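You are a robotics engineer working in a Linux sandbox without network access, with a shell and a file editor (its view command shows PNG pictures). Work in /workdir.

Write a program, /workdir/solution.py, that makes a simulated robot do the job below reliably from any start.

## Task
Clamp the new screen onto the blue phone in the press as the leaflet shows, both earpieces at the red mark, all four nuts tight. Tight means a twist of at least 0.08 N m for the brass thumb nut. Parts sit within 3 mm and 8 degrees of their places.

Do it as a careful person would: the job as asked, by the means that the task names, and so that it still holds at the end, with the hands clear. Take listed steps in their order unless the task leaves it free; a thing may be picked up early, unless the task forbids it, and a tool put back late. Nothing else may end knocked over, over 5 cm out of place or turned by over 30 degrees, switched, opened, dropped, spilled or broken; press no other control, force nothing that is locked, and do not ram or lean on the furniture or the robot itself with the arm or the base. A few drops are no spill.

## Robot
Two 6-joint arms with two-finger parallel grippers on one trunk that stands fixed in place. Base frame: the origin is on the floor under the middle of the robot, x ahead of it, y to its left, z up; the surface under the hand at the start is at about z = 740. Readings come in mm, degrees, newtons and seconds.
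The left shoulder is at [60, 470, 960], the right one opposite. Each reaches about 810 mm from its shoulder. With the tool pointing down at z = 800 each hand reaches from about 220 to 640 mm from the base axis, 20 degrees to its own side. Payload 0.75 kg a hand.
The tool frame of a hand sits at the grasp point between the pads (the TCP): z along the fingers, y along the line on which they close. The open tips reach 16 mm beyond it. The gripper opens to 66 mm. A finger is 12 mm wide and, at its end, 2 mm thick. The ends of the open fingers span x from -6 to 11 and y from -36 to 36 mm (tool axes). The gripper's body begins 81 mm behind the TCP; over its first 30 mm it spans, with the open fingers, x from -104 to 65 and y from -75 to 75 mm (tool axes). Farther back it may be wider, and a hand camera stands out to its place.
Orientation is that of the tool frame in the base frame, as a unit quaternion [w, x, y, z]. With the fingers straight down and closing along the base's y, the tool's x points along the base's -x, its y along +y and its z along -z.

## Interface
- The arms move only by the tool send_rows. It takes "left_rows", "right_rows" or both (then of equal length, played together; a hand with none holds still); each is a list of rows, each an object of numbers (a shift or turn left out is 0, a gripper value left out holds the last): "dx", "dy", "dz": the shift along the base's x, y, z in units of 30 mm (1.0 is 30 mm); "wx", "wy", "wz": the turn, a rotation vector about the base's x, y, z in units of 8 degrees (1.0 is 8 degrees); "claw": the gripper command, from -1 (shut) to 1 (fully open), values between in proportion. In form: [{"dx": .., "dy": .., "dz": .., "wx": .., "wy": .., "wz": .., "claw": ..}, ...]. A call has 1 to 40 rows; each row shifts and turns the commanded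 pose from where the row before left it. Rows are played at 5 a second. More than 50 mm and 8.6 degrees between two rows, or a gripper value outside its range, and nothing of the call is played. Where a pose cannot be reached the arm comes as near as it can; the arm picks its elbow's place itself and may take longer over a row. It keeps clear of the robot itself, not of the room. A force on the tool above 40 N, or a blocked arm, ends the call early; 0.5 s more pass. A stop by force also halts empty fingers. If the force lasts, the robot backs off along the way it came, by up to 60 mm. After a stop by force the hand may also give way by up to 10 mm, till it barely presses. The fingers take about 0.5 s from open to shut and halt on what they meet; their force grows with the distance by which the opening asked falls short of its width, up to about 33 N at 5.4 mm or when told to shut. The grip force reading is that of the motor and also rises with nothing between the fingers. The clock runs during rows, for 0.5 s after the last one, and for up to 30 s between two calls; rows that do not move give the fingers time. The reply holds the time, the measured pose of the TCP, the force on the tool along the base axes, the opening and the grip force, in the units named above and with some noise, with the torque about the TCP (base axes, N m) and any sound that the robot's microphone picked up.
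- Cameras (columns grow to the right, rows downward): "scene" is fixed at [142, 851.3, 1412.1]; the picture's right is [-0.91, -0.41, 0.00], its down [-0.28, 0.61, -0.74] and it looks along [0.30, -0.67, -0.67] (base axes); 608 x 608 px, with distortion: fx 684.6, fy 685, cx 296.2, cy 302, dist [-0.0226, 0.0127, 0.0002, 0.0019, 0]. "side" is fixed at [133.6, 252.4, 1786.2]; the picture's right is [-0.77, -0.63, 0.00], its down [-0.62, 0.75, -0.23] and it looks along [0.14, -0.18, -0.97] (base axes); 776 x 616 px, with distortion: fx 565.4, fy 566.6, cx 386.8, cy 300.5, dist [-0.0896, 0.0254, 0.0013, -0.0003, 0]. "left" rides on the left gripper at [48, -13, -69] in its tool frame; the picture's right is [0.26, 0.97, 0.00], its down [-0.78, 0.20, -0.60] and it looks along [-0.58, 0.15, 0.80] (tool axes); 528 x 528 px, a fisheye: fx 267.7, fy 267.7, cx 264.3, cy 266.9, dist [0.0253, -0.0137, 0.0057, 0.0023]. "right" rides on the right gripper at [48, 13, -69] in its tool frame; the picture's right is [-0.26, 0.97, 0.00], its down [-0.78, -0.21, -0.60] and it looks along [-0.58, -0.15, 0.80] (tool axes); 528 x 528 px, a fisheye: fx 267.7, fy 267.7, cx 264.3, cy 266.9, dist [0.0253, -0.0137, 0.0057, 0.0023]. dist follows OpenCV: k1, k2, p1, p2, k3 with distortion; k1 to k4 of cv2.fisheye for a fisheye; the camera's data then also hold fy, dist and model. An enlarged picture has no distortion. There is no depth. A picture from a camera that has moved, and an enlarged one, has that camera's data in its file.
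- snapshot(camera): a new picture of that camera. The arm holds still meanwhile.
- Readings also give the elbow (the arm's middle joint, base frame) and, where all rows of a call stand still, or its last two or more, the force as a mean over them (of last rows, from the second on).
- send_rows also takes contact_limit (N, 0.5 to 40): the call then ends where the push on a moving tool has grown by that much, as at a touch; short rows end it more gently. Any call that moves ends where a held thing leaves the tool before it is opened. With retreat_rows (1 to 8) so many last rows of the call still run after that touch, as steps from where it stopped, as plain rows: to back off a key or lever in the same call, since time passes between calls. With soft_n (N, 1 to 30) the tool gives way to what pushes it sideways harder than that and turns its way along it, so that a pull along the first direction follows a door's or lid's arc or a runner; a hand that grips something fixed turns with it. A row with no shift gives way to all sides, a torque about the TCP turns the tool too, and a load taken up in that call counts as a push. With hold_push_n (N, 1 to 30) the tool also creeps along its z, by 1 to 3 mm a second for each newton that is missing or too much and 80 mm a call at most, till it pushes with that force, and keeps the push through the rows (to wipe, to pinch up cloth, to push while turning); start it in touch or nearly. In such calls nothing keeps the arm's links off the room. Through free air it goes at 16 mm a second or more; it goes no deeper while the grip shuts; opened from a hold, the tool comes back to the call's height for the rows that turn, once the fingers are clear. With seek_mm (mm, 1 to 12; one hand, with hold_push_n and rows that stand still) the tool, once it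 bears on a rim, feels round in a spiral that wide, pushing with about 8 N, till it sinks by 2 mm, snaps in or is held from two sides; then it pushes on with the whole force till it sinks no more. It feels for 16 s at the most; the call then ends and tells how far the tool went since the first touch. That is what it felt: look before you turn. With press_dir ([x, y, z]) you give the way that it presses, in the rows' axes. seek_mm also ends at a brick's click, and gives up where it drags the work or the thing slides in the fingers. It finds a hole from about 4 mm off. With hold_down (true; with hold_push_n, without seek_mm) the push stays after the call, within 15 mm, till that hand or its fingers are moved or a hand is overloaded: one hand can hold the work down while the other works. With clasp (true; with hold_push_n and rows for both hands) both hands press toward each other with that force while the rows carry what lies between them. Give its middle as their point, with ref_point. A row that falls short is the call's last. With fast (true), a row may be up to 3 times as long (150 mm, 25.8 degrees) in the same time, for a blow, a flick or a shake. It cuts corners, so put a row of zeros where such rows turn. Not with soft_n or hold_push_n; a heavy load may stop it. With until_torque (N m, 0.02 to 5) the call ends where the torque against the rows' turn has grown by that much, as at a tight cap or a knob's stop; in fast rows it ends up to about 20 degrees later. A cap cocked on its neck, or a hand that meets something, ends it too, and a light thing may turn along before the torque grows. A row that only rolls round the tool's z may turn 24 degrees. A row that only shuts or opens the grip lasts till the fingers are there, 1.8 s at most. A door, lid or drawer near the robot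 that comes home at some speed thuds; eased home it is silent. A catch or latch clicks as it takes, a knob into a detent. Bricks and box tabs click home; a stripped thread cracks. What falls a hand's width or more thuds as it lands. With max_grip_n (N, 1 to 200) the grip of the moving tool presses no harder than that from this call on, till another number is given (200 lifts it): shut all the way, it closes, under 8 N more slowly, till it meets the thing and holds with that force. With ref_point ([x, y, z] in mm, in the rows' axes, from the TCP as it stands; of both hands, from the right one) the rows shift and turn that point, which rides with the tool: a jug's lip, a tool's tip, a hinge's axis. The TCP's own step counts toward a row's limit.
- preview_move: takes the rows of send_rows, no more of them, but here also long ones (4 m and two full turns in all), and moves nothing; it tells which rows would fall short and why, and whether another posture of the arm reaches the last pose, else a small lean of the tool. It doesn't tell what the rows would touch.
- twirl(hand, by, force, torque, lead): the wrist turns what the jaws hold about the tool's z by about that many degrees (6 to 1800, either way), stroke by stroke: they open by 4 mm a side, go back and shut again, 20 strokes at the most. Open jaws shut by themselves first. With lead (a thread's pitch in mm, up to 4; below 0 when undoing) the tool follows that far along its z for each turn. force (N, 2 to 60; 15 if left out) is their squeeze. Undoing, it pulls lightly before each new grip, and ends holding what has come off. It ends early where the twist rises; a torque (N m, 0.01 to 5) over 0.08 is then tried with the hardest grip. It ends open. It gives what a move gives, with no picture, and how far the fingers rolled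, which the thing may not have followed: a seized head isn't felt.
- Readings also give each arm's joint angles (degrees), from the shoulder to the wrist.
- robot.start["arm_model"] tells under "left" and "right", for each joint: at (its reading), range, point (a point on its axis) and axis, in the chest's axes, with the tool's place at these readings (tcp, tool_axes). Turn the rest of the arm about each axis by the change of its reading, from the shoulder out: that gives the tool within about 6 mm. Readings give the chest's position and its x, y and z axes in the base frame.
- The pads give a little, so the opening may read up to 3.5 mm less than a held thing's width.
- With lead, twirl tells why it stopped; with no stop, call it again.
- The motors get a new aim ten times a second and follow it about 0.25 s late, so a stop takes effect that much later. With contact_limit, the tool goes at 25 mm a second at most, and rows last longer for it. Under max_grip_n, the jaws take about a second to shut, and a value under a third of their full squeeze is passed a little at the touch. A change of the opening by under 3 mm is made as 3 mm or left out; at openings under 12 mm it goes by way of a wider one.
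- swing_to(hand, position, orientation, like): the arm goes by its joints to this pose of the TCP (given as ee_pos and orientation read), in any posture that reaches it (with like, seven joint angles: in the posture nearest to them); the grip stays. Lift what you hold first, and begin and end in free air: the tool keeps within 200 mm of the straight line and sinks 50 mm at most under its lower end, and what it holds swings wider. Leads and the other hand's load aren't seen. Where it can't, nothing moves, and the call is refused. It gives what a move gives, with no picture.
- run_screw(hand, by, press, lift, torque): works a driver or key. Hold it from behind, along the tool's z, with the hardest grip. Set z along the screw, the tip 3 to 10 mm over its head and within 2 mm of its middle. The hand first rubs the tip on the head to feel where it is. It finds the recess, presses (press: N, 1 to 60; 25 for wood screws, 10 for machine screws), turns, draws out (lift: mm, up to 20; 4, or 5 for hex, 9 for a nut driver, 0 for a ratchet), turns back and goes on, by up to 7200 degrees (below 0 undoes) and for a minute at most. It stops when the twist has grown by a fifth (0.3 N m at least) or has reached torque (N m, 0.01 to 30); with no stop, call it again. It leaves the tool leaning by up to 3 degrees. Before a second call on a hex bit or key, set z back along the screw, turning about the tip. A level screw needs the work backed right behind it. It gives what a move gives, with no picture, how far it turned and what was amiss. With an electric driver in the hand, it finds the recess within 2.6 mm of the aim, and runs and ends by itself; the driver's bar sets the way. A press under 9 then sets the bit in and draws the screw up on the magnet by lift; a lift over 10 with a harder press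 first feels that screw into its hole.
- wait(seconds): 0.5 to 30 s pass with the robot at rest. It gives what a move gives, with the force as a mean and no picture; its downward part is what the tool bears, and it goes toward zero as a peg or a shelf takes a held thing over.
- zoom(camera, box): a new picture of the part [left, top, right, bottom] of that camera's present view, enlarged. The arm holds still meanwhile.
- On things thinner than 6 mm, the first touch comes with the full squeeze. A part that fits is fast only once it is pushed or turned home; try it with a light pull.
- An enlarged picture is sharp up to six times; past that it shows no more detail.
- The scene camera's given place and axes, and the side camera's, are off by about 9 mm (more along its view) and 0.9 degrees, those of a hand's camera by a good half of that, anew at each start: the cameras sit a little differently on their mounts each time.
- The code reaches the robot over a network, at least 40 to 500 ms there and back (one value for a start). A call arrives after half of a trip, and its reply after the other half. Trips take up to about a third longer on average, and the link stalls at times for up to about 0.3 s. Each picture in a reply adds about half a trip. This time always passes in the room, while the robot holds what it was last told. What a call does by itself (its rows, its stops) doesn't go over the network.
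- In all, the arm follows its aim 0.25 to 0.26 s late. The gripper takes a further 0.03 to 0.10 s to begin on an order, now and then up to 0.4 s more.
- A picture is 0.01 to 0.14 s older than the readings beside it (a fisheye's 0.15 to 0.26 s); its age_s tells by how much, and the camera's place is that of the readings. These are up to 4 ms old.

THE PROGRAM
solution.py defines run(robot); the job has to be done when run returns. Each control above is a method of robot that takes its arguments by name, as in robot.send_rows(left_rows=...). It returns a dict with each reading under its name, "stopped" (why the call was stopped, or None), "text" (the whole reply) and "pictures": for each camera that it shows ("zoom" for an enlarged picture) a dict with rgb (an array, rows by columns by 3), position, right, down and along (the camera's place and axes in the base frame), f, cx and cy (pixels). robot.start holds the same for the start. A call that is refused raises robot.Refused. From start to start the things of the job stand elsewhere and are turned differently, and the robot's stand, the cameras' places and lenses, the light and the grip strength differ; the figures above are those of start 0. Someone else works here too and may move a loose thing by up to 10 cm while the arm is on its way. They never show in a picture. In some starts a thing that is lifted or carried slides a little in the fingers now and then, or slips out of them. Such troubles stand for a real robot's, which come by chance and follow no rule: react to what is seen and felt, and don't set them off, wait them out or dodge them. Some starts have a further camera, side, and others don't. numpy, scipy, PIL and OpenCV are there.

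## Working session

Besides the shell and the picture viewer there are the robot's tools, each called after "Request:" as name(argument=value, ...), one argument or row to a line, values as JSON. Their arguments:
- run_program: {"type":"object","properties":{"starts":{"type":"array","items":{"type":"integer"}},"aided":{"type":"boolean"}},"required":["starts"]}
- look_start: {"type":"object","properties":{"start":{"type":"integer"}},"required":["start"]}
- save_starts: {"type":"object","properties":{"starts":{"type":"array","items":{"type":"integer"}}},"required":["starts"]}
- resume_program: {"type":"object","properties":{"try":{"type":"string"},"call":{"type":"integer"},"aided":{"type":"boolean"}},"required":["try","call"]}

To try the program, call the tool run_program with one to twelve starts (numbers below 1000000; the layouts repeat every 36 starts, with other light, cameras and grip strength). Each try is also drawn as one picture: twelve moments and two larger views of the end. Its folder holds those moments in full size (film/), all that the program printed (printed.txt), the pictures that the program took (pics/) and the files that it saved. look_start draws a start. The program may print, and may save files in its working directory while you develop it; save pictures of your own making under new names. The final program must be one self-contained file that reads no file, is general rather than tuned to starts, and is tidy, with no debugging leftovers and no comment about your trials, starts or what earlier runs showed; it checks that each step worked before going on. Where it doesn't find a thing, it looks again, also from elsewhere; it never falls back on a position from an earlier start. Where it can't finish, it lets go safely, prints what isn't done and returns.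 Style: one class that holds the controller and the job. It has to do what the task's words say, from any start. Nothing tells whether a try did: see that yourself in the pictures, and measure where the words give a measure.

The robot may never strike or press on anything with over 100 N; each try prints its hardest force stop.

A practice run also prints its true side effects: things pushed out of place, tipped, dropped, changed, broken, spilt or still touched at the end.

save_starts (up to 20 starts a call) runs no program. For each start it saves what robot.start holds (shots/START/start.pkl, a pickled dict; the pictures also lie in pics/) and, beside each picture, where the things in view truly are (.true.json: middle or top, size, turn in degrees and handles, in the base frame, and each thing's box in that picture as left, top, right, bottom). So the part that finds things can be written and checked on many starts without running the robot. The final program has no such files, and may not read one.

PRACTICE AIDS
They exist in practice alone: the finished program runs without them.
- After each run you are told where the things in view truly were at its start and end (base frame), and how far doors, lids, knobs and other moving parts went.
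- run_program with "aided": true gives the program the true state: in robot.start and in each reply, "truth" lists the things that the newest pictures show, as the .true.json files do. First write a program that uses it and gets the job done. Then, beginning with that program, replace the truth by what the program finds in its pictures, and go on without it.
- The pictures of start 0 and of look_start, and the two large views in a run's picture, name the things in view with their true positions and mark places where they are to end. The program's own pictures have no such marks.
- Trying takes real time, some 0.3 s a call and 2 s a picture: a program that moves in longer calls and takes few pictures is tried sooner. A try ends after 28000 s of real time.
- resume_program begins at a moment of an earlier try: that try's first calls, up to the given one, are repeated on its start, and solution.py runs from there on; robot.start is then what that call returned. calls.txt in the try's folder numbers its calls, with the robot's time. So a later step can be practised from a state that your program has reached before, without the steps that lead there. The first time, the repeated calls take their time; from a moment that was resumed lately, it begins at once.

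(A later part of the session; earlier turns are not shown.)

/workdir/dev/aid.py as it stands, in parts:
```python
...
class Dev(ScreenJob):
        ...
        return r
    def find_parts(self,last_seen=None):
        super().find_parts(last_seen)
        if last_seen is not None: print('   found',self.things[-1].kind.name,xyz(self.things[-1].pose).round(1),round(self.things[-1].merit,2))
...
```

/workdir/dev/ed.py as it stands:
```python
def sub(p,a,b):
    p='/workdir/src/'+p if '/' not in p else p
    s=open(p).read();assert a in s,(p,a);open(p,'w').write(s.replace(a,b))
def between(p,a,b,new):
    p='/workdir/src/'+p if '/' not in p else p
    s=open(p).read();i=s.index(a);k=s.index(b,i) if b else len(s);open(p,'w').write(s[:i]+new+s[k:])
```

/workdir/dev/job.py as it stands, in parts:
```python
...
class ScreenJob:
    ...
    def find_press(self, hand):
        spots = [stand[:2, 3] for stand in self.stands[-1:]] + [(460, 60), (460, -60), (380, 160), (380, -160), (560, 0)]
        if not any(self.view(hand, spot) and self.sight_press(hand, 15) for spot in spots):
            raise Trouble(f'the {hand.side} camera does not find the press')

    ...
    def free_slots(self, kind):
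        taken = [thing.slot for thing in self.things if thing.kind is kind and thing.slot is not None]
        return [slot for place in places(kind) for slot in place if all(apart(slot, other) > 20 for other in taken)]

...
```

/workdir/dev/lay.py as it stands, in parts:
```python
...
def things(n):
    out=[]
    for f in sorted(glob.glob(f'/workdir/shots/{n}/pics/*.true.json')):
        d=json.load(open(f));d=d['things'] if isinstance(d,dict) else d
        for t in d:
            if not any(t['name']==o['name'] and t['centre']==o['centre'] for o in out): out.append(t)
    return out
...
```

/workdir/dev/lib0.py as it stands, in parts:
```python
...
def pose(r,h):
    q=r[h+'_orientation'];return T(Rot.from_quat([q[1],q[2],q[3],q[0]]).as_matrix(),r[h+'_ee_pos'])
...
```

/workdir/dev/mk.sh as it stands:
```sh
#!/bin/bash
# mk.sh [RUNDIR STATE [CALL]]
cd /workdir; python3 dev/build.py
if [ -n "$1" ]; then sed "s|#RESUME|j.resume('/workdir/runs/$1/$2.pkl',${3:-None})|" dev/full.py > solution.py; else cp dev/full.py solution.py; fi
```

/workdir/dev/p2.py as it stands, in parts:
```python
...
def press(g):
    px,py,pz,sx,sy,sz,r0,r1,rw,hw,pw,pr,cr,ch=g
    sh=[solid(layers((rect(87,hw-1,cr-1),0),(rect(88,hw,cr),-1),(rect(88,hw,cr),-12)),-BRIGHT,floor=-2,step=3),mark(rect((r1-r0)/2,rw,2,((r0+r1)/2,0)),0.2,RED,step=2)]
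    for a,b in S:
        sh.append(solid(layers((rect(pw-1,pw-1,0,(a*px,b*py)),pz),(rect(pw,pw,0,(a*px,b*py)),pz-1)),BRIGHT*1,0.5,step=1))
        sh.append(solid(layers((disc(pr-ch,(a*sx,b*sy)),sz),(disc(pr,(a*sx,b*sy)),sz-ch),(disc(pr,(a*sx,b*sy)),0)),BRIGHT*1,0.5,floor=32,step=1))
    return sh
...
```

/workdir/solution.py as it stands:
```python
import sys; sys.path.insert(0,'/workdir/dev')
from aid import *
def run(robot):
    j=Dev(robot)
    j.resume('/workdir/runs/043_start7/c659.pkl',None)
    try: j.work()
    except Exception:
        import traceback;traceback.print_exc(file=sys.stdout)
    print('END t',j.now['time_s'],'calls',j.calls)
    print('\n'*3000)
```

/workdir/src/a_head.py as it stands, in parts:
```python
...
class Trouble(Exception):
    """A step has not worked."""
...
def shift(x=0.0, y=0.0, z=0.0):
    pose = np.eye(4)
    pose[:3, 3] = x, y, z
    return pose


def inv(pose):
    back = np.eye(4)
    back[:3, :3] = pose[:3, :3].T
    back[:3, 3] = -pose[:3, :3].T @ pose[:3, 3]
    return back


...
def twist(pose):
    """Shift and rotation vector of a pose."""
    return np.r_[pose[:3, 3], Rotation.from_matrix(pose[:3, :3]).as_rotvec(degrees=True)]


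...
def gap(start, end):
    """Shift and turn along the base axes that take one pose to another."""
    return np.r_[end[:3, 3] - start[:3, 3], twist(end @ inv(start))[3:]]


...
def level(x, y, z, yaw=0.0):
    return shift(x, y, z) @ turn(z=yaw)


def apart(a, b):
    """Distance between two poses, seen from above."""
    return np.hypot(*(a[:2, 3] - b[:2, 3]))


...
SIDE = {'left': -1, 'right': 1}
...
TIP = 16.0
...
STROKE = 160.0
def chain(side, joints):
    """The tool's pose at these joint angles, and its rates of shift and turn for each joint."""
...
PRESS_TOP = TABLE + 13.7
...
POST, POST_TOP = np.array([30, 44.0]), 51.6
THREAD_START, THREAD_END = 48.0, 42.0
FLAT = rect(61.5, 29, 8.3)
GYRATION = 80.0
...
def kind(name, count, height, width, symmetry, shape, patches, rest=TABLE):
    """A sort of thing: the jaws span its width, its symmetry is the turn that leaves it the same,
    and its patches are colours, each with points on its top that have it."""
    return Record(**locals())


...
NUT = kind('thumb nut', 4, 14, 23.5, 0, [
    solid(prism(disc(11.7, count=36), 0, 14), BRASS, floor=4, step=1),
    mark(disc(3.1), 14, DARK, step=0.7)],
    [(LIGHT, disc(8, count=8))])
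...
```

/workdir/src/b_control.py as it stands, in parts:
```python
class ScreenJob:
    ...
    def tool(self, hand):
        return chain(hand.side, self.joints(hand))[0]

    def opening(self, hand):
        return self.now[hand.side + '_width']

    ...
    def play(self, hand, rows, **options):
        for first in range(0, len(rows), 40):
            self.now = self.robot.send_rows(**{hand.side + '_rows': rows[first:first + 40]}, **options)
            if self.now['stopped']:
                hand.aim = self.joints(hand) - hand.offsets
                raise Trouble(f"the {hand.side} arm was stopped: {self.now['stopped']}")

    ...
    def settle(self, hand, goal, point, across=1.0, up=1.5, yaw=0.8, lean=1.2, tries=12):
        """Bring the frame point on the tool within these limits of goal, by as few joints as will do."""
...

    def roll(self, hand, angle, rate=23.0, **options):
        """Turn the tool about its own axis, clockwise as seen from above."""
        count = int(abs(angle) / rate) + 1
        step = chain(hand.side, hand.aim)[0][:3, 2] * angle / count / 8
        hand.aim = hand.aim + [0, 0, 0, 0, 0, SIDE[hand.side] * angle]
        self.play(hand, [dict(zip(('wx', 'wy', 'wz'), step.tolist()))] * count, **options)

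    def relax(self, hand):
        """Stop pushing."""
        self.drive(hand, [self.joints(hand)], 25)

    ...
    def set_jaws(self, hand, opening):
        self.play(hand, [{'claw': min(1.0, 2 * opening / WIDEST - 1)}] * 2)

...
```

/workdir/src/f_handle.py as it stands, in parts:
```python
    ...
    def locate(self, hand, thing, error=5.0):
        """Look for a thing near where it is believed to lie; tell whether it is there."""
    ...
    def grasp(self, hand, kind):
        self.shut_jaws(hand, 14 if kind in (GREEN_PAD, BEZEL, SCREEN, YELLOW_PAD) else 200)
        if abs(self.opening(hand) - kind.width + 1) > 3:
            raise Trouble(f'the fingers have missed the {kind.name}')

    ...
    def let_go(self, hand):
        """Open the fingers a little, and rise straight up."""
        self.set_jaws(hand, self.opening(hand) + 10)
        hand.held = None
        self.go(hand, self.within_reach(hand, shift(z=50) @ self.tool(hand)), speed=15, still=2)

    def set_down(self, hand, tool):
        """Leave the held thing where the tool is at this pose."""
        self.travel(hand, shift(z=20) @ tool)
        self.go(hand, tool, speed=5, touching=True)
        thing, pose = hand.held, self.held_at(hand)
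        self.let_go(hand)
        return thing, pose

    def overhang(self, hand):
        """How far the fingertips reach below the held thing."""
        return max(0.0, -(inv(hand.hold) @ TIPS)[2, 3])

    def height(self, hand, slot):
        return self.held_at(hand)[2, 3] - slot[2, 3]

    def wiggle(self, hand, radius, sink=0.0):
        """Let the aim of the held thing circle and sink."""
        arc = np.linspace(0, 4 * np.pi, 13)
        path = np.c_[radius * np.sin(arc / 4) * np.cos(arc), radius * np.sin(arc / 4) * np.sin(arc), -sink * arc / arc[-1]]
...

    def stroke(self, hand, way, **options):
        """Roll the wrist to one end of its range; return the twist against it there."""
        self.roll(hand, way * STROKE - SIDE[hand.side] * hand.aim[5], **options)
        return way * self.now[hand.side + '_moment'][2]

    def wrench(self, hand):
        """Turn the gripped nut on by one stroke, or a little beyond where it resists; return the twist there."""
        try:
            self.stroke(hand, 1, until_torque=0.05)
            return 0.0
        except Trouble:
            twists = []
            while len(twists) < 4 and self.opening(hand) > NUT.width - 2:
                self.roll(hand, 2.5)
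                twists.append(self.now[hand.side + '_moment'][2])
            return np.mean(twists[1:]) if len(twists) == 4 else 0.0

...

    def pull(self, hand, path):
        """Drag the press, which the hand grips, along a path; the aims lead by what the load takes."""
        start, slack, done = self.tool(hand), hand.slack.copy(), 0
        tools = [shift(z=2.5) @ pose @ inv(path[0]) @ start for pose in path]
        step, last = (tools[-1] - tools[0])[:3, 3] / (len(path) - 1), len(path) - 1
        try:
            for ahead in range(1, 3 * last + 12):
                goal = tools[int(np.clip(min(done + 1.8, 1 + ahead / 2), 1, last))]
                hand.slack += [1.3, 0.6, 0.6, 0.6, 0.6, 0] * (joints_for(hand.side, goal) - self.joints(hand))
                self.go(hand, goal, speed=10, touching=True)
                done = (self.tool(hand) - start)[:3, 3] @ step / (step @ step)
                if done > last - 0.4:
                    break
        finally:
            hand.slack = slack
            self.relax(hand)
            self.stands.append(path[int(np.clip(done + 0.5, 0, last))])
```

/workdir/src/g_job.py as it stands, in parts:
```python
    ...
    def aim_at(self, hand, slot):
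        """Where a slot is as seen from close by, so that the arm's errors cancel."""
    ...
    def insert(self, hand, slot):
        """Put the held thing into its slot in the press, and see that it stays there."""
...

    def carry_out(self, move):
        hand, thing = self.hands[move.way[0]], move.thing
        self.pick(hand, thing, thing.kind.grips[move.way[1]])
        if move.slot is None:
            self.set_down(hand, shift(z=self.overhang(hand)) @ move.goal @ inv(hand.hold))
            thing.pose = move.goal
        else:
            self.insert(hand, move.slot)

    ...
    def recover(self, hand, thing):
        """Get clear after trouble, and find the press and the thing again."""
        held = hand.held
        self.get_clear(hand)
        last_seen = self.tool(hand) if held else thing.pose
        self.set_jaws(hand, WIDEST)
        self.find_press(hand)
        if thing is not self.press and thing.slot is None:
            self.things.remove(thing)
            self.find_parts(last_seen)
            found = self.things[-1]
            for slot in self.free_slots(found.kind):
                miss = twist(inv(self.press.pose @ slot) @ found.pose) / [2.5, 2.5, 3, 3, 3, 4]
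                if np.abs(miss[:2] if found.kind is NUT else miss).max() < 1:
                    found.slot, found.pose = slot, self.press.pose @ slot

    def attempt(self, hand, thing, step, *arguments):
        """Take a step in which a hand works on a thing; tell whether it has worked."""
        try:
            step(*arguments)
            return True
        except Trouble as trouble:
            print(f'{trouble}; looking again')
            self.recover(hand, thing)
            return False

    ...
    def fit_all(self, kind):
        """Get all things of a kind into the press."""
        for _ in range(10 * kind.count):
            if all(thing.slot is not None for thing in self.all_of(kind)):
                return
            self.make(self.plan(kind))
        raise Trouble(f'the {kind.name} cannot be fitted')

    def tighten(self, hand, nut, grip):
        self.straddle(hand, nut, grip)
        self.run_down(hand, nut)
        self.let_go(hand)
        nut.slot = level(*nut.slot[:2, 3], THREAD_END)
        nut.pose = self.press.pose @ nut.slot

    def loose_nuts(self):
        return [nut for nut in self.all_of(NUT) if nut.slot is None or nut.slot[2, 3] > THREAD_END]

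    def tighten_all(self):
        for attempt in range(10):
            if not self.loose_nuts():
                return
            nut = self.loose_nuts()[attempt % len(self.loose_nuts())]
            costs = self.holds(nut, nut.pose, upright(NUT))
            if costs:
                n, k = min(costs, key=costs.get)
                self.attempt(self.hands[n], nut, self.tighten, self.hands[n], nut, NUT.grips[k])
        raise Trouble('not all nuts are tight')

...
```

```bash
cd /workdir && PYTHONPATH=dev python3 - <<'E'
from ed import *
between('b_control.py','    def roll(self','    def relax','''    def roll(self, hand, angle, **options):
        """Turn the tool about its own axis, clockwise as seen from above; return the twist against it."""
        count, axis = int(abs(angle) / 23) + 1, chain(hand.side, hand.aim)[0][:3, 2]
        hand.aim = hand.aim + [0, 0, 0, 0, 0, SIDE[hand.side] * angle]
        self.play(hand, [dict(zip(('wx', 'wy', 'wz'), (axis * angle / count / 8).tolist()))] * count, **options)
        return -np.sign(angle) * axis @ self.now[hand.side + '_moment']

''')
between('f_handle.py','    def stroke(self','    def pull(self','''    def wound(self, hand):
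        """How far the wrist is rolled clockwise."""
        return SIDE[hand.side] * hand.aim[5]

    def spin(self, hand, nut):
        """Give a gripped nut that is still far from its seat a whole stroke at once."""
        left = nut.slot[2, 3] - THREAD_END - PITCH * STROKE / 180
        try:
            self.roll(hand, STROKE - self.wound(hand), until_torque=0.05)
        except Trouble:
            left = PITCH
        nut.slot = level(*nut.slot[:2, 3], THREAD_END + left)

    def wrench(self, hand, friction):
        """Turn the gripped nut in steps, short ones while it resists; tell whether it has got tight."""
        twists = []
        while self.wound(hand) < STROKE - 8 and self.opening(hand) > NUT.width - 2:
            twists.append(self.roll(hand, 16 if twists and twists[-1] < TIGHT else 3) - friction)
            if len(twists) >= 4 and min(twists[-4:]) > TIGHT and np.mean(twists[-4:]) > 1.6 * TIGHT:
                print('   twists', np.round(twists, 2))
                return True
        print('   twists', np.round(twists, 2))
        return False

    def run_down(self, hand, nut):
        """Screw the straddled nut down till it is tight; the back strokes show the wrist's own friction."""
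        friction, foot = [], shift(z=TIP + 3)
        for _ in range(12):
            friction += [self.roll(hand, 10 - STROKE - self.wound(hand)), self.roll(hand, -10)][1:]
            if not self.locate(hand, nut, 3):
                raise Trouble('the nut is not on its post')
            self.settle(hand, shift(*gap(self.tool(hand) @ foot, nut.pose)[:3]) @ self.tool(hand) @ foot, foot, 0.8, 1.5, 5, 2, 4)
            self.grasp(hand, NUT)
            if nut.slot[2, 3] > THREAD_END + 1.8 * PITCH:
                self.spin(hand, nut)
            elif self.wrench(hand, np.median(friction)) and nut.pose[2, 3] < PRESS_TOP + THREAD_END + 3.5:
                return
            self.relax(hand)
            self.set_jaws(hand, NUT.width + 14)
        raise Trouble('the nut does not get tight')

''')
sub('f_handle.py',"friction += [self.roll(hand, 10 - STROKE - self.wound(hand)), self.roll(hand, -10)][1:]","friction.append(self.roll(hand, -STROKE - self.wound(hand)))")
sub('a_head.py','THREAD_START, THREAD_END = 48.0, 42.0\n','THREAD_START, THREAD_END, PITCH = 48.0, 42.0, 1.0\nTIGHT = 0.08\n')
sub('g_job.py','''        self.run_down(hand, nut)
        self.let_go(hand)''','''        self.run_down(hand, nut)
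        self.relax(hand)
        self.let_go(hand)''')
between('g_job.py','''        self.let_go(hand)
        thing.pose = goal''','    def carry_out','''        self.let_go(hand)
        if not self.sits_in(hand, thing, slot, goal):
            raise Trouble(f'the {kind.name} is not in its place')

    def sits_in(self, hand, thing, slot, goal):
        """Tell whether a thing is seen in a slot, which lies at goal as this camera sees it; if so, note it."""
        before, thing.pose = thing.pose, goal
        if self.locate(hand, thing) and apart(thing.pose, goal) < 2.5 and thing.pose[2, 3] < goal[2, 3] + 3:
            thing.slot, before = slot, self.press.pose @ slot
        thing.pose = before
        return thing.slot is not None

''')
between('g_job.py','''        if thing is not self.press and thing.slot is None:''','    def attempt','''        if thing is not self.press:
            self.things.remove(thing)
            self.find_parts(last_seen)
            found = self.things[-1]
            for slot in self.free_slots(found.kind):
                miss = twist(inv(self.press.pose @ slot) @ found.pose) / [2.5, 2.5, 3, 3, 3, 4]
                if found.slot is None and (np.abs(miss[:2]).max() < 5 if found.kind is NUT else np.abs(miss).max() < 1):
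                    self.find_press(hand)
                    self.sits_in(hand, found, thing.slot if thing.slot is not None and apart(thing.slot, slot) < 1 else slot,
                                 self.aim_at(hand, slot))

''')
sub('g_job.py','''        for attempt in range(10):
            if not self.loose_nuts():''','''        for attempt in range(10):
            self.fit_all(NUT)
            if not self.loose_nuts():''')
sub('g_job.py',"if nut.slot is None or nut.slot[2, 3] > THREAD_END]","if nut.slot[2, 3] > THREAD_END]")
between('/workdir/dev/aid.py','    def wrench(','    def find_parts','''    def wrench(self,hand,f):
        r=super().wrench(hand,f);print(f"   wrench {r} friction {f:.2f} wound {self.wound(hand):.0f}",self.opening(hand));return r
    def spin(self,hand,nut):
        super().spin(hand,nut);print(f"   spin {nut.slot[2,3]:.1f} wound {self.wound(hand):.0f} seen z {nut.pose[2,3]-PRESS_TOP:.1f}",self.opening(hand))
''')
E
dev/mk.sh; python3 -c "
import sys;sys.path.insert(0,'dev');import aid"
```

```text
(no output)
```

Request:
run_program(
  starts=[0,2],
)

```text
start 0: the program ran to its end; ended at 2000 s after 1352 calls; force stops 0; side effects: none; picture: runs/045_start0/film.png
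truly, at the start (base frame, mm): screen press middle [367.0, 159.0, 772.0], turned -83.0 degrees; orange corner stop middle [312.0, 404.0, 752.0], turned 45.0 degrees; orange corner stop middle [301.0, 509.0, 752.0], turned 17.0 degrees; orange corner stop middle [296.0, 338.0, 752.0], turned 31.0 degrees; orange corner stop middle [315.0, 285.0, 752.0], turned 89.0 degrees; green rubber pad middle [468.0, 497.0, 754.0], turned -89.0 degrees; open blue phone middle [469.0, 411.0, 757.0], turned -89.0 degrees; white screen bezel middle [471.0, 325.0, 754.0], turned -89.0 degrees; new phone screen middle [503.0, -24.0, 754.0], turned -82.0 degrees; yellow rubber pad middle [515.0, -109.0, 756.0], turned -82.0 degrees; pressure plate middle [528.0, -194.0, 758.0], turned -82.0 degrees; red clamp bar middle [248.0, -30.0, 745.0], turned -110.0 degrees; red clamp bar middle [295.0, -220.0, 745.0], turned -108.0 degrees; brass thumb nut middle [315.0, -2.0, 747.0], turned -62.0 degrees; brass thumb nut middle [366.0, -5.0, 747.0], turned -130.0 degrees; brass thumb nut middle [347.0, -64.0, 747.0], turned 68.0 degrees
truly, at the end (base frame, mm): screen press middle [370.0, 140.0, 772.0], turned -78.0 degrees; orange corner stop middle [439.0, 123.0, 766.0], turned -77.0 degrees; orange corner stop middle [303.0, 156.0, 766.0], turned 104.0 degrees; orange corner stop middle [315.0, 96.0, 766.0], turned -169.0 degrees; orange corner stop middle [426.0, 183.0, 766.0], turned 12.0 degrees; green rubber pad middle [371.0, 140.0, 755.0], turned -77.0 degrees; open blue phone middle [371.0, 140.0, 761.0], turned -78.0 degrees; white screen bezel middle [371.0, 139.0, 765.0], turned 102.0 degrees; new phone screen middle [370.0, 140.0, 767.0], turned -78.0 degrees; yellow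 rubber pad middle [371.0, 140.0, 772.0], turned -79.0 degrees; pressure plate middle [371.0, 139.0, 779.0], turned -78.0 degrees; red clamp bar middle [399.0, 146.0, 789.0], turned -78.0 degrees; red clamp bar middle [341.0, 134.0, 789.0], turned 103.0 degrees; brass thumb nut middle [351.0, 91.0, 803.0], turned -46.0 degrees; brass thumb nut middle [332.0, 177.0, 803.0], turned -133.0 degrees; brass thumb nut middle [409.0, 103.0, 803.0], turned 84.0 degrees

start 2: the program ran to its end; ended at 2037 s after 1329 calls; force stops 0; side effects: none; picture: runs/045_start2/film.png
truly, at the start (base frame, mm): screen press middle [486.0, 38.0, 772.0], turned -92.0 degrees; orange corner stop middle [322.0, -53.0, 752.0], turned 27.0 degrees; orange corner stop middle [386.0, 181.0, 752.0], turned 11.0 degrees; orange corner stop middle [351.0, 241.0, 752.0], turned 79.0 degrees; orange corner stop middle [366.0, 306.0, 752.0], turned -51.0 degrees; green rubber pad middle [551.0, 375.0, 754.0], turned -105.0 degrees; open blue phone middle [530.0, 292.0, 757.0], turned -105.0 degrees; white screen bezel middle [508.0, 208.0, 754.0], turned -105.0 degrees; new phone screen middle [550.0, -100.0, 754.0], turned -97.0 degrees; yellow rubber pad middle [540.0, -185.0, 756.0], turned -97.0 degrees; pressure plate middle [530.0, -271.0, 758.0], turned -97.0 degrees; red clamp bar middle [359.0, -351.0, 745.0], turned -4.0 degrees; red clamp bar middle [293.0, -146.0, 745.0], turned -121.0 degrees; brass thumb nut middle [287.0, 56.0, 747.0], turned 98.0 degrees; brass thumb nut middle [394.0, -100.0, 747.0], turned -104.0 degrees; brass thumb nut middle [406.0, -213.0, 747.0], turned -85.0 degrees
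truly, at the end (base frame, mm): screen press middle [393.0, 46.0, 772.0], turned -77.0 degrees; orange corner stop middle [325.0, 61.0, 766.0], turned 103.0 degrees; orange corner stop middle [339.0, 1.0, 766.0], turned -166.0 degrees; orange corner stop middle [448.0, 90.0, 766.0], turned 13.0 degrees; orange corner stop middle [462.0, 30.0, 766.0], turned -75.0 degrees; green rubber pad middle [393.0, 46.0, 755.0], turned 104.0 degrees; open blue phone middle [393.0, 46.0, 761.0], turned -77.0 degrees; white screen bezel middle [394.0, 45.0, 765.0], turned -77.0 degrees; new phone screen middle [393.0, 46.0, 767.0], turned -76.0 degrees; yellow rubber pad middle [393.0, 46.0, 771.0], turned 103.0 degrees; pressure plate middle [393.0, 46.0, 779.0], turned -77.0 degrees; red clamp bar middle [422.0, 52.0, 789.0], turned -77.0 degrees; red clamp bar middle [365.0, 39.0, 789.0], turned 103.0 degrees; brass thumb nut middle [433.0, 10.0, 803.0], turned 122.0 degrees; brass thumb nut middle [354.0, 82.0, 803.0], turned -85.0 degrees; brass thumb nut middle [374.0, -4.0, 803.0], turned -89.0 degrees
```

```bash
cd /workdir; cat > dev/log.sh <<'E'
#!/bin/bash
# brief log of a run
grep -v '^\s*$' /workdir/runs/$1*/printed.txt | grep -v '^     settle\|^     lower\|^     wiggle\|^     steer\|SAVED\|   shut\|   spin\|^  \[' | cut -c1-${2:-200}
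E
chmod +x dev/log.sh; dev/log.sh 045_start0; echo; dev/log.sh 045_start2
```

```text
== t162 clamp bar R x0 (2, 0, 0) cost 50 from [252. -31. 740.  71.] to [ 225. -120.   90.]
== t196 thumb nut R x-0 (3, 90, 0) cost 42 from [368.  -6. 740.  -0.] to [315. -90.   0.]
the thumb nut is not where it was; looking again
   sight True [371.11 159.59   6.95]
   found thumb nut [402.6  37.1 740.    0.    0.    0.1] 0.99
== t217 thumb nut R x-0 (3, 90, 0) cost 41 from [320.  -1. 740.   1.] to [315. -90.   0.]
== t246 thumb nut L x0 (3, 270, -7) cost 59 from [403.  37. 740.   0.] to [270. -90.   0.]
== t292 pull left [371.11 159.59   6.95] -> [363.86  97.69  15.44]
   pulled [  3.5 -68.7   1.6   0.1  -0.6   8.4] 5.5 t312
   sight True [367.09  95.26  17.27]
== t336 pull left [367.09  95.26  17.27] -> [344.89  65.5   24.01]
   pulled [-31.5 -26.1   1.7   0.4   0.3   2.2] 5.5 t344
   sight True [344.55  67.73  27.52]
== t351 corner stop L x4 (7, 0, 0) cost 17 from [311. 293. 740. -90.] slot [ 70.  38.   0. 180.]
== t393 corner stop L x4 (7, 180, 0) cost 21 from [ 302.  349.  740. -150.] slot [-70. -38.   0.   0.]
== t435 corner stop L x7 (7, 90, 0) cost 25 from [ 315.  415.  740. -136.] slot [ 70. -38.   0.  90.]
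== t475 corner stop L x7 (7, 90, 0) cost 27 from [ 308.  520.  740. -163.] slot [-70.  38.   0. -90.]
== t509 green pad L x-2 (-6.5, 0, 0) cost 26 from [471. 499. 752.   1.] slot [0. 0. 3. 0.]
== t552 phone L x-2 (-1.5, 0, 0) cost 26 from [471. 413. 752.   1.] slot [0. 0. 3. 0.]
== t588 bezel L x-1 (-6.5, 0, 0) cost 14 from [474. 326. 752.   1.] slot [  0.   0.  10. 180.]
== t627 screen R x16 (-6.5, 0, -21) cost 78 from [508. -24. 752.   9.] slot [ 0.  0. 12.  0.]
the screen does not go between the stops; looking again
   sight True [343.34  67.25  27.47]
   found screen [505.5 -26.4 750.   -0.4  -0.7   8.7] 0.98
== t711 screen R x12 (-6.5, 180, 14) cost 68 from [505. -26. 750.   9.] slot [ 0.  0. 12.  0.]
== t756 yellow pad R x7 (-3.5, 180, 7) cost 40 from [ 517. -109.  752.    9.] slot [ 0.  0. 15.  0.]
== t796 pressure plate R x0 (0.5, 0, -7) cost 31 from [ 531. -194.  752.    9.] slot [ 0.  0. 21.  0.]
== t853 clamp bar R x0 (2, 0, 0) cost 16 from [ 298. -219.  740.   72.] slot [-30.   0.  31. -90.]
== t901 clamp bar L x0 (2, 180, -7) cost 45 from [ 225. -120.  740.   90.] slot [30.  0. 31. 90.]
the fingers have missed the clamp bar; looking again
   sight True [343.36  67.14  27.47]
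   found clamp bar [ 222.7 -121.3  740.     0.     0.    89.6] 0.99
== t956 clamp bar L x0 (2, 180, -7) cost 45 from [ 223. -121.  740.   90.] slot [30.  0. 31. 90.]
== t1013 thumb nut R x-0 (3, 90, 0) cost 10 from [315. -90. 740.   0.] slot [-30. -44.  48.   0.]
== t1054 thumb nut R x-2 (3, 60, 0) cost 45 from [352. -64. 740.  -1.] to [300. -60.   0.]
== t1079 thumb nut L x0 (3, 270, 0) cost 11 from [300. -60. 740.   0.] slot [ 30. -44.  48.   0.]
== t1130 thumb nut R x-2 (3, 60, 0) cost 46 from [ 284. -130.  740.   -1.] to [300. -60.   0.]
== t1159 thumb nut L x0 (3, 270, 0) cost 11 from [300. -60. 740.   0.] slot [30. 44. 48.  0.]
== t1212 thumb nut R x-0 (3, 90, 0) cost 44 from [270. -90. 740.   0.] to [270. -75.   0.]
== t1243 thumb nut L x0 (3, 270, 0) cost 13 from [270. -75. 740.   0.] slot [-30.  44.  48.   0.]
== t1289 tighten left [ 30. -44.  48.]
   twists [ 0.   -0.03 -0.03 -0.01 -0.04  0.01  0.03  0.02  0.04  0.03  0.01  0.04  0.06  0.02  0.02  0.05  0.02  0.01 -0.05  0.   -0.02]
   wrench False friction 0.13 wound 163 22.6
   twists [ 0.02  0.03  0.01  0.07  0.06  0.01  0.03  0.03  0.05  0.08  0.1   0.03  0.03  0.04  0.04 -0.01  0.13  0.18  0.18  0.19]
   wrench True friction 0.12 wound 95 22.6
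== t1422 tighten left [30. 44. 48.]
   twists [-0.02 -0.01  0.05  0.02  0.    0.09  0.1  -0.01  0.08  0.06  0.09  0.01  0.11  0.05  0.04  0.04  0.01  0.1   0.02  0.07  0.1   0.1   0.03  0.   -0.01 -0.01]
   wrench False friction 0.10 wound 152 22.6
   twists [-0.    0.04  0.08  0.07  0.09 -0.02  0.06  0.04 -0.    0.07  0.01  0.    0.04  0.05  0.09  0.02  0.02  0.03  0.05  0.13  0.21  0.28  0.27]
   wrench True friction 0.11 wound 130 22.6
== t1570 tighten right [-30. -44.  48.]
   twists [ 0.1  -0.03  0.01  0.01  0.06  0.06  0.07  0.11 -0.02  0.07  0.05  0.02  0.03  0.06  0.07  0.02  0.04  0.03  0.07  0.07  0.05  0.05]
   wrench False friction 0.10 wound 153 22.6
   twists [-0.    0.02  0.    0.05  0.05  0.08  0.05  0.07  0.07 -0.    0.02  0.08  0.06  0.11  0.08  0.04  0.06  0.1   0.16  0.17  0.19]
   wrench True friction 0.10 wound 98 22.6
== t1722 tighten left [-30.  44.  48.]
   twists [ 0.09  0.05 -0.05 -0.01 -0.04 -0.02 -0.05  0.03  0.04  0.05  0.03  0.04 -0.01 -0.07  0.02  0.04 -0.02  0.02 -0.03 -0.03 -0.05 -0.05]
   wrench False friction 0.16 wound 166 22.2
   twists [-0.05 -0.03 -0.1  -0.07 -0.01  0.03 -0.05  0.01 -0.03 -0.    0.03 -0.05 -0.07  0.04  0.03  0.04  0.19  0.22  0.19  0.11]
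   wrench True friction 0.17 wound 108 22.6
== t1867 pull left [343.36  67.14  27.47] -> [390.45 110.66  22.31]
   pulled [42.7 45.1  2.1 -0.   0.4 -4.8] 19.1 t1890
   sight False [343.36  67.14  27.47]
   sight False [343.36  67.14  27.47]
   sight False [343.36  67.14  27.47]
   sight False [343.36  67.14  27.47]
   sight False [343.36  67.14  27.47]
   sight False [343.36  67.14  27.47]
the left camera does not find the press; looking again
   sight False [343.36  67.14  27.47]
   sight False [343.36  67.14  27.47]
   sight False [343.36  67.14  27.47]
   sight False [343.36  67.14  27.47]
   sight False [343.36  67.14  27.47]
   sight True [386.41 109.5   25.19]
== t1963 pull left [386.41 109.5   25.19] -> [372.82 141.85  15.78]
   pulled [-16.2  40.    3.8  -0.4  -0.3  -9.1] 19.5 t1975
   sight False [386.41 109.5   25.19]
   sight False [386.41 109.5   25.19]
   sight False [386.41 109.5   25.19]
   sight True [374.11 140.48  12.46]
The screen is clamped onto the phone, and all four nuts are tight.
END t 1999.9 calls 1352

== t168 corner stop R x4 (7, 180, 0) cost 47 from [ 330.  -47.  740. -152.] to [285. -90. 180.]
== t194 thumb nut L x0 (3, 270, 0) cost 44 from [291.  52. 740.   0.] to [270. 165.   0.]
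== t250 pull left [490.14  33.16  -1.57] -> [437.87  64.12   9.08]
   pulled [-57.3  27.2   4.4  -0.2  -0.2  11.3] 0.0 t272
   sight True [445.16  52.6   13.2 ]
== t304 pull left [445.16  52.6   13.2 ] -> [391.81  62.15  -3.05]
   pulled [-64.4  -0.    4.1  -0.2  -0.1 -15.8] 5.4 t326
   sight True [394.17  59.74  -4.14]
== t351 pull left [394.17  59.74  -4.14] -> [362.69  54.22   6.8 ]
   pulled [-40.7  -2.1   2.9   0.3   0.2   8.2] 5.4 t364
   sight True [363.2   52.81   8.23]
== t373 corner stop L x4 (7, 180, 0) cost 13 from [ 351.  246.  740. -101.] slot [ 70.  38.   0. 180.]
== t409 corner stop L x4 (7, 180, 0) cost 13 from [ 397.  186.  740. -169.] slot [-70. -38.   0.   0.]
== t450 corner stop L x7 (7, 90, 0) cost 16 from [383. 302. 740. 130.] slot [ 70. -38.   0.  90.]
== t497 corner stop R x7 (7, 270, 0) cost 33 from [285. -90. 740. 180.] slot [-70.  38.   0. -90.]
== t557 green pad L x2 (-6.5, 180, 0) cost 26 from [558. 370. 752. 165.] slot [0. 0. 3. 0.]
== t614 phone L x-2 (-1.5, 0, 0) cost 26 from [536. 287. 752. -15.] slot [0. 0. 3. 0.]
== t670 bezel L x1 (-6.5, 180, 0) cost 14 from [513. 204. 752. 166.] slot [  0.   0.  10. 180.]
== t710 screen R x10 (-6.5, 0, -14) cost 56 from [ 554. -104.  752.   -7.] slot [ 0.  0. 12.  0.]
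== t765 yellow pad R x7 (-3.5, 180, 7) cost 38 from [ 544. -190.  752.  173.] slot [ 0.  0. 15.  0.]
== t823 pressure plate R x-0 (0.5, 180, -7) cost 32 from [ 534. -275.  752.  173.] slot [  0.   0.  21. 180.]
== t873 clamp bar R x0 (2, 0, 0) cost 18 from [ 297. -151.  740.   59.] slot [-30.   0.  31. -90.]
== t916 clamp bar R x0 (2, 180, 14) cost 44 from [ 363. -355.  740.  176.] slot [30.  0. 31. 90.]
== t961 thumb nut R x-0 (3, 90, 0) cost 10 from [ 410. -217.  740.    0.] slot [-30. -44.  48.   0.]
== t1006 thumb nut L x0 (3, 270, 0) cost 10 from [270. 165. 740.   0.] slot [ 30. -44.  48.   0.]
the thumb nut is not where it was; looking again
   sight True [363.44  52.84   8.14]
   found thumb nut [346.  164.4 740.    0.    0.   -0.1] 0.88
== t1034 thumb nut L x0 (3, 270, 0) cost 10 from [346. 164. 740.  -0.] slot [ 30. -44.  48.   0.]
== t1084 thumb nut R x-0 (3, 90, 0) cost 41 from [ 410. -304.  740.   -1.] to [270. -60.   0.]
== t1120 thumb nut L x0 (3, 270, 0) cost 10 from [270. -60. 740.   0.] slot [30. 44. 48.  0.]
== t1176 thumb nut R x-0 (3, 90, 0) cost 46 from [ 398. -104.  740.   -0.] to [285. -60.   0.]
== t1208 thumb nut L x0 (3, 270, 0) cost 10 from [285. -60. 740.   0.] slot [-30.  44.  48.   0.]
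== t1261 tighten right [-30. -44.  48.]
   twists [ 0.04  0.07  0.03  0.03  0.04  0.05  0.09  0.09  0.08  0.13  0.13  0.1   0.1   0.07  0.09  0.02  0.08  0.05 -0.    0.05  0.07  0.07  0.06  0.07  0.07  0.02  0.03  0.05]
   wrench False friction 0.07 wound 158 22.7
   twists [ 0.06  0.02  0.    0.05  0.03  0.08  0.07  0.06  0.09  0.02  0.11 -0.   -0.    0.02  0.    0.04  0.12  0.08  0.14  0.16  0.17  0.24]
   wrench True friction 0.08 wound 101 22.7
== t1432 tighten left [-30.  44.  48.]
   twists [ 0.09  0.1   0.07  0.09  0.08  0.08  0.07  0.09  0.05  0.02  0.07  0.09  0.08  0.12  0.11  0.02  0.04  0.09 -0.03  0.03  0.08  0.03  0.06  0.1   0.03  0.07  0.05  0.05  0.01  0.1   0.02  0.
   wrench False friction 0.10 wound 157 22.7
   twists [-0.01  0.07  0.09  0.06  0.07  0.02  0.02  0.09  0.09  0.09  0.04  0.1   0.09  0.1   0.12  0.07  0.01  0.07  0.09  0.09  0.09  0.13  0.03  0.    0.06  0.09  0.06  0.12  0.14  0.2   0.18]
   wrench True friction 0.10 wound 115 22.7
== t1600 tighten left [30. 44. 48.]
   twists [0.01 0.01 0.07 0.07 0.04 0.13 0.1  0.05 0.13 0.12 0.1  0.12 0.12 0.1  0.09 0.09 0.13 0.11 0.07 0.06 0.05 0.02 0.09 0.07 0.05 0.01 0.   0.1  0.03 0.07 0.06 0.03]
   wrench False friction 0.10 wound 157 22.7
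   twists [ 0.03  0.01 -0.04  0.03  0.13  0.1   0.08  0.1   0.09  0.09  0.02  0.11  0.07  0.05  0.02  0.08  0.07 -0.03  0.09  0.08  0.1   0.04  0.06  0.11  0.17  0.16  0.19]
   wrench True friction 0.11 wound 90 22.7
== t1773 tighten left [ 30. -44.  48.]
   twists [ 0.04  0.01 -0.01  0.02  0.05  0.03  0.02  0.    0.03  0.02  0.01  0.02  0.02 -0.    0.02  0.05  0.03  0.08  0.06  0.06  0.03  0.03]
   wrench False friction 0.13 wound 166 22.7
   twists [-0.    0.02  0.    0.04  0.01  0.04  0.07 -0.01  0.06  0.    0.07  0.06  0.03 -0.02  0.08  0.12  0.13  0.1   0.12  0.12  0.13  0.14]
   wrench True friction 0.13 wound 88 22.7
== t1954 pull left [363.44  52.84   8.14] -> [399.9   40.15  13.22]
   pulled [ 35.4 -14.7   1.2  -0.3  -0.2   4.2] 19.4 t1966
   sight False [363.44  52.84   8.14]
   sight False [363.44  52.84   8.14]
   sight False [363.44  52.84   8.14]
   sight False [363.44  52.84   8.14]
   sight False [363.44  52.84   8.14]
   sight False [363.44  52.84   8.14]
the left camera does not find the press; looking again
   sight False [363.44  52.84   8.14]
   sight False [363.44  52.84   8.14]
   sight False [363.44  52.84   8.14]
   sight False [363.44  52.84   8.14]
   sight False [363.44  52.84   8.14]
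   sight False [363.44  52.84   8.14]
Stopped because the left camera does not find the press. Not done: putting the press back.
END t 2036.7 calls 1329
```

```bash
cd /workdir && for r in 045_start0 045_start2; do ls -l --time-style=full-iso runs/$r/solution.py runs/$r/printed.txt runs/$r/film.png runs/$r/fits/001.jpg | awk '{print $7,$9}'; done; grep -v '^\s*$' runs/045_start0/printed.txt | grep -A24 -B1 't1289 tighten' | cut -c1-150;  grep -v '^\s*$' runs/045_start0/printed.txt | grep -A28 't627 screen' | cut -c1-150; grep -v '^\s*$' runs/045_start0/printed.txt | grep -A5 't901 clamp' | cut -c1-150; grep -v '^\s*$' runs/045_start2/printed.txt | grep -B1 'tighten\|pull left' | grep SAVED
```

```text
00:00:00.000000000 runs/045_start0/film.png
17:23:07.880006649 runs/045_start0/fits/001.jpg
18:03:59.019784031 runs/045_start0/printed.txt
17:21:20.006887539 runs/045_start0/solution.py
00:00:00.000000000 runs/045_start2/film.png
17:23:09.045072369 runs/045_start2/fits/001.jpg
18:07:13.112369471 runs/045_start2/printed.txt
17:21:20.739509145 runs/045_start2/solution.py
SAVED c818 t 1288.8 call 818
== t1289 tighten left [ 30. -44.  48.]
  [127] t1293 locate thumb  0.94/87 [-0.1  0.3  1.3  0.   0.1 -1.4]
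  [128] t1299 locate thumb  0.83/76 [-0.5 -2.  -0.7 -0.   0.   0.4]
   shut 22.6 33.3
   spin 47.1 wound 160 seen z 48.7 22.6
  [129] t1315 locate thumb  0.86/79 [ 0.1 -0.1 -0.8 -0.  -0.  -1. ]
   shut 22.6 32.8
   spin 46.2 wound 160 seen z 47.9 22.6
  [130] t1332 locate thumb  0.80/73 [-0.2  0.8 -0.7 -0.  -0.  -0.4]
   shut 22.2 33.4
   spin 45.3 wound 160 seen z 47.2 22.2
  [131] t1347 locate thumb  0.83/75 [ 0.1 -1.  -1.   0.  -0.  -0.8]
   shut 22.2 33.0
   spin 44.4 wound 160 seen z 46.2 22.2
  [132] t1362 locate thumb  0.81/74 [-0.3  0.1 -1.   0.  -0.  -0.5]
   shut 22.6 32.5
   spin 43.6 wound 160 seen z 45.2 22.6
  [133] t1376 locate thumb  0.84/77 [ 0.3  0.  -0.8  0.  -0.  -0. ]
   shut 22.6 33.2
   twists [ 0.   -0.03 -0.03 -0.01 -0.04  0.01  0.03  0.02  0.04  0.03  0.01  0.04  0.06  0.02  0.02  0.05  0.02  0.01 -0.05  0.   -0.02]
   wrench False friction 0.13 wound 163 22.6
  [134] t1400 locate thumb  0.83/76 [ 0.2 -0.2 -0.8 -0.  -0.1  0.3]
   shut 22.6 32.6
   twists [ 0.02  0.03  0.01  0.07  0.06  0.01  0.03  0.03  0.05  0.08  0.1   0.03  0.03  0.04  0.04 -0.01  0.13  0.18  0.18  0.19]
   wrench True friction 0.12 wound 95 22.6
== t627 screen R x16 (-6.5, 0, -21) cost 78 from [508. -24. 752.   9.] slot [ 0.  0. 12.  0.]
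  [52] t642 locate screen 1.00/342 [-2.8 -0.8 -1.6 -0.1 -0.   0. ]
   shut 57.3 12.0
  [53] t649 check_hold screen 0.96/305 [-0.2  0.9  0.2 -0.4 -0.1  0.2]
  [54] t654 check_hold screen 0.93/295 [-0. -0.  0. -0.  0. -0.]
  [55] t654 aim_at press 0.62/82 [ 0.1  1.  -0.9 -0.8  0.4  0.1]
     settle  [-1.2  9.3 25.9 11.8 -0.   0.2] [ 3.  7. -6.]
     steer   [-0.7 -1.6 10.5  4.9  0.1  0.1] [ -7. -16.   3.]
     settle  [-0.5 -1.4 10.3  4.7  0.1  0.1] [ -8. -16.   3.]
     lower   [ 0.3 -0.2 10.   4.9 -0.1  0.1] [ -4. -12.   6.]
     steer   [ 0.9  0.5  7.5 -0.  -0.4  0. ] [ -9. -20.   8.]
  [56] t671 check_hold screen 1.00/321 [ 0.1 -0.  -0.7  0.1 -3.  -0. ]
     wiggle  [ 1.6  0.7  6.8  0.1 -3.2 -0.1] [-1. -4.  6.]
  [57] t674 check_hold screen 1.00/320 [ 0.1 -0.  -0.2  0.  -1.1  0. ]
     wiggle  [ 0.8  0.5  6.7 -0.1 -4.1  0.2] [ -4. -10.   5.]
  [58] t678 check_hold screen 1.00/320 [-0.1  0.  -0.  -0.  -0.2  0. ]
     wiggle  [ 0.4  0.5  6.6 -0.  -4.1  0.2] [ -5. -14.   6.]
  [59] t682 check_hold screen 1.00/320 [ 0.1 -0.  -0.   0.1 -0.2 -0. ]
     wiggle  [ 0.8  0.4  6.4  0.  -4.2  0.4] [-3. -9.  6.]
  [60] t686 check_hold screen 1.00/321 [ 0.   0.  -0.  -0.  -0.1 -0. ]
     wiggle  [ 0.7  0.4  6.2 -0.1 -4.4  0.2] [5. 8. 7.]
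the screen does not go between the stops; looking again
   sight True [343.34  67.25  27.47]
   found screen [505.5 -26.4 750.   -0.4  -0.7   8.7] 0.98
SAVED c438 t 710.8 call 438
== t711 screen R x12 (-6.5, 180, 14) cost 68 from [505. -26. 750.   9.] slot [ 0.  0. 12.  0.]
  [61] t722 locate screen 1.00/360 [ 0.3 -0.7  1.2  0.   1.   0.2]
   shut 57.3 13.2
  [62] t729 check_hold screen 0.91/307 [ 0.1 -0.3  0.3 -0.1  0.4 -0. ]
== t901 clamp bar L x0 (2, 180, -7) cost 45 from [ 225. -120.  740.   90.] slot [30.  0. 31. 90.]
  [87] t912 locate clamp  1.00/127 [-2.6 -0.5 -0.6  0.   0.1 -0.4]
   shut 0.0 25.8
the fingers have missed the clamp bar; looking again
   sight True [343.36  67.14  27.47]
   found clamp bar [ 222.7 -121.3  740.     0.     0.    89.6] 0.99
SAVED c775 t 1261.3 call 775
SAVED c897 t 1432.3 call 897
SAVED c1020 t 1599.8 call 1020
SAVED c1148 t 1773.0 call 1148
```

```bash
cd /workdir && ls -l --time-style=full-iso runs/021*/solution.py runs/021*/printed.txt | awk '{print $7,$9}' | sort | cut -c1-8,19-; cat dev/drives.py; grep -n '^\(5[5-9][0-9]\) ' runs/045_start0/calls.txt | awk '$2>900 && $2<935' | cut -d: -f2-
```

```text
13:02:44 runs/021_start6/solution.py
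13:02:44 runs/021_start15/solution.py
13:02:45 runs/021_start12/solution.py
13:02:45 runs/021_start16/solution.py
13:02:56 runs/021_start9/solution.py
13:02:57 runs/021_start10/solution.py
13:02:58 runs/021_start11/solution.py
13:02:58 runs/021_start13/solution.py
13:03:05 runs/021_start12/printed.txt
13:03:10 runs/021_start8/solution.py
13:03:11 runs/021_start5/solution.py
13:03:12 runs/021_start7/solution.py
13:03:14 runs/021_start14/solution.py
13:03:20 runs/021_start11/printed.txt
13:05:11 runs/021_start15/printed.txt
13:05:18 runs/021_start6/printed.txt
13:05:22 runs/021_start13/printed.txt
13:05:26 runs/021_start9/printed.txt
13:05:29 runs/021_start10/printed.txt
13:05:33 runs/021_start14/printed.txt
13:05:39 runs/021_start8/printed.txt
13:05:41 runs/021_start5/printed.txt
13:05:41 runs/021_start7/printed.txt
13:06:36 runs/021_start16/printed.txt
import pickle,glob,sys,numpy as np
sys.path.insert(0,'/workdir/dev')
from job import *
np.set_printoptions(precision=2,suppress=True,linewidth=220)
def drives(run):
    out=[]
    for p in sorted(glob.glob(f'/workdir/runs/{run}*/drives.pkl')):
        f=open(p,'rb')
        while True:
            try: out.append(dict(pickle.load(f),run=p.split('/')[-2]))
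            except EOFError: break
    return out
566 900.8 s send_rows
567 900.9 s snapshot
568 902.0 s swing_to
569 905.5 s send_rows
570 906.5 s send_rows
571 907.3 s swing_to
572 912.5 s send_rows
573 912.5 s snapshot
574 914.8 s send_rows
575 915.9 s send_rows
576 917.7 s send_rows
577 919.5 s send_rows
578 921.1 s send_rows
579 922.8 s send_rows
580 924.3 s send_rows
581 925.9 s send_rows
582 927.7 s send_rows
583 929.3 s send_rows
584 930.9 s send_rows
585 932.5 s send_rows
586 934.1 s send_rows
```

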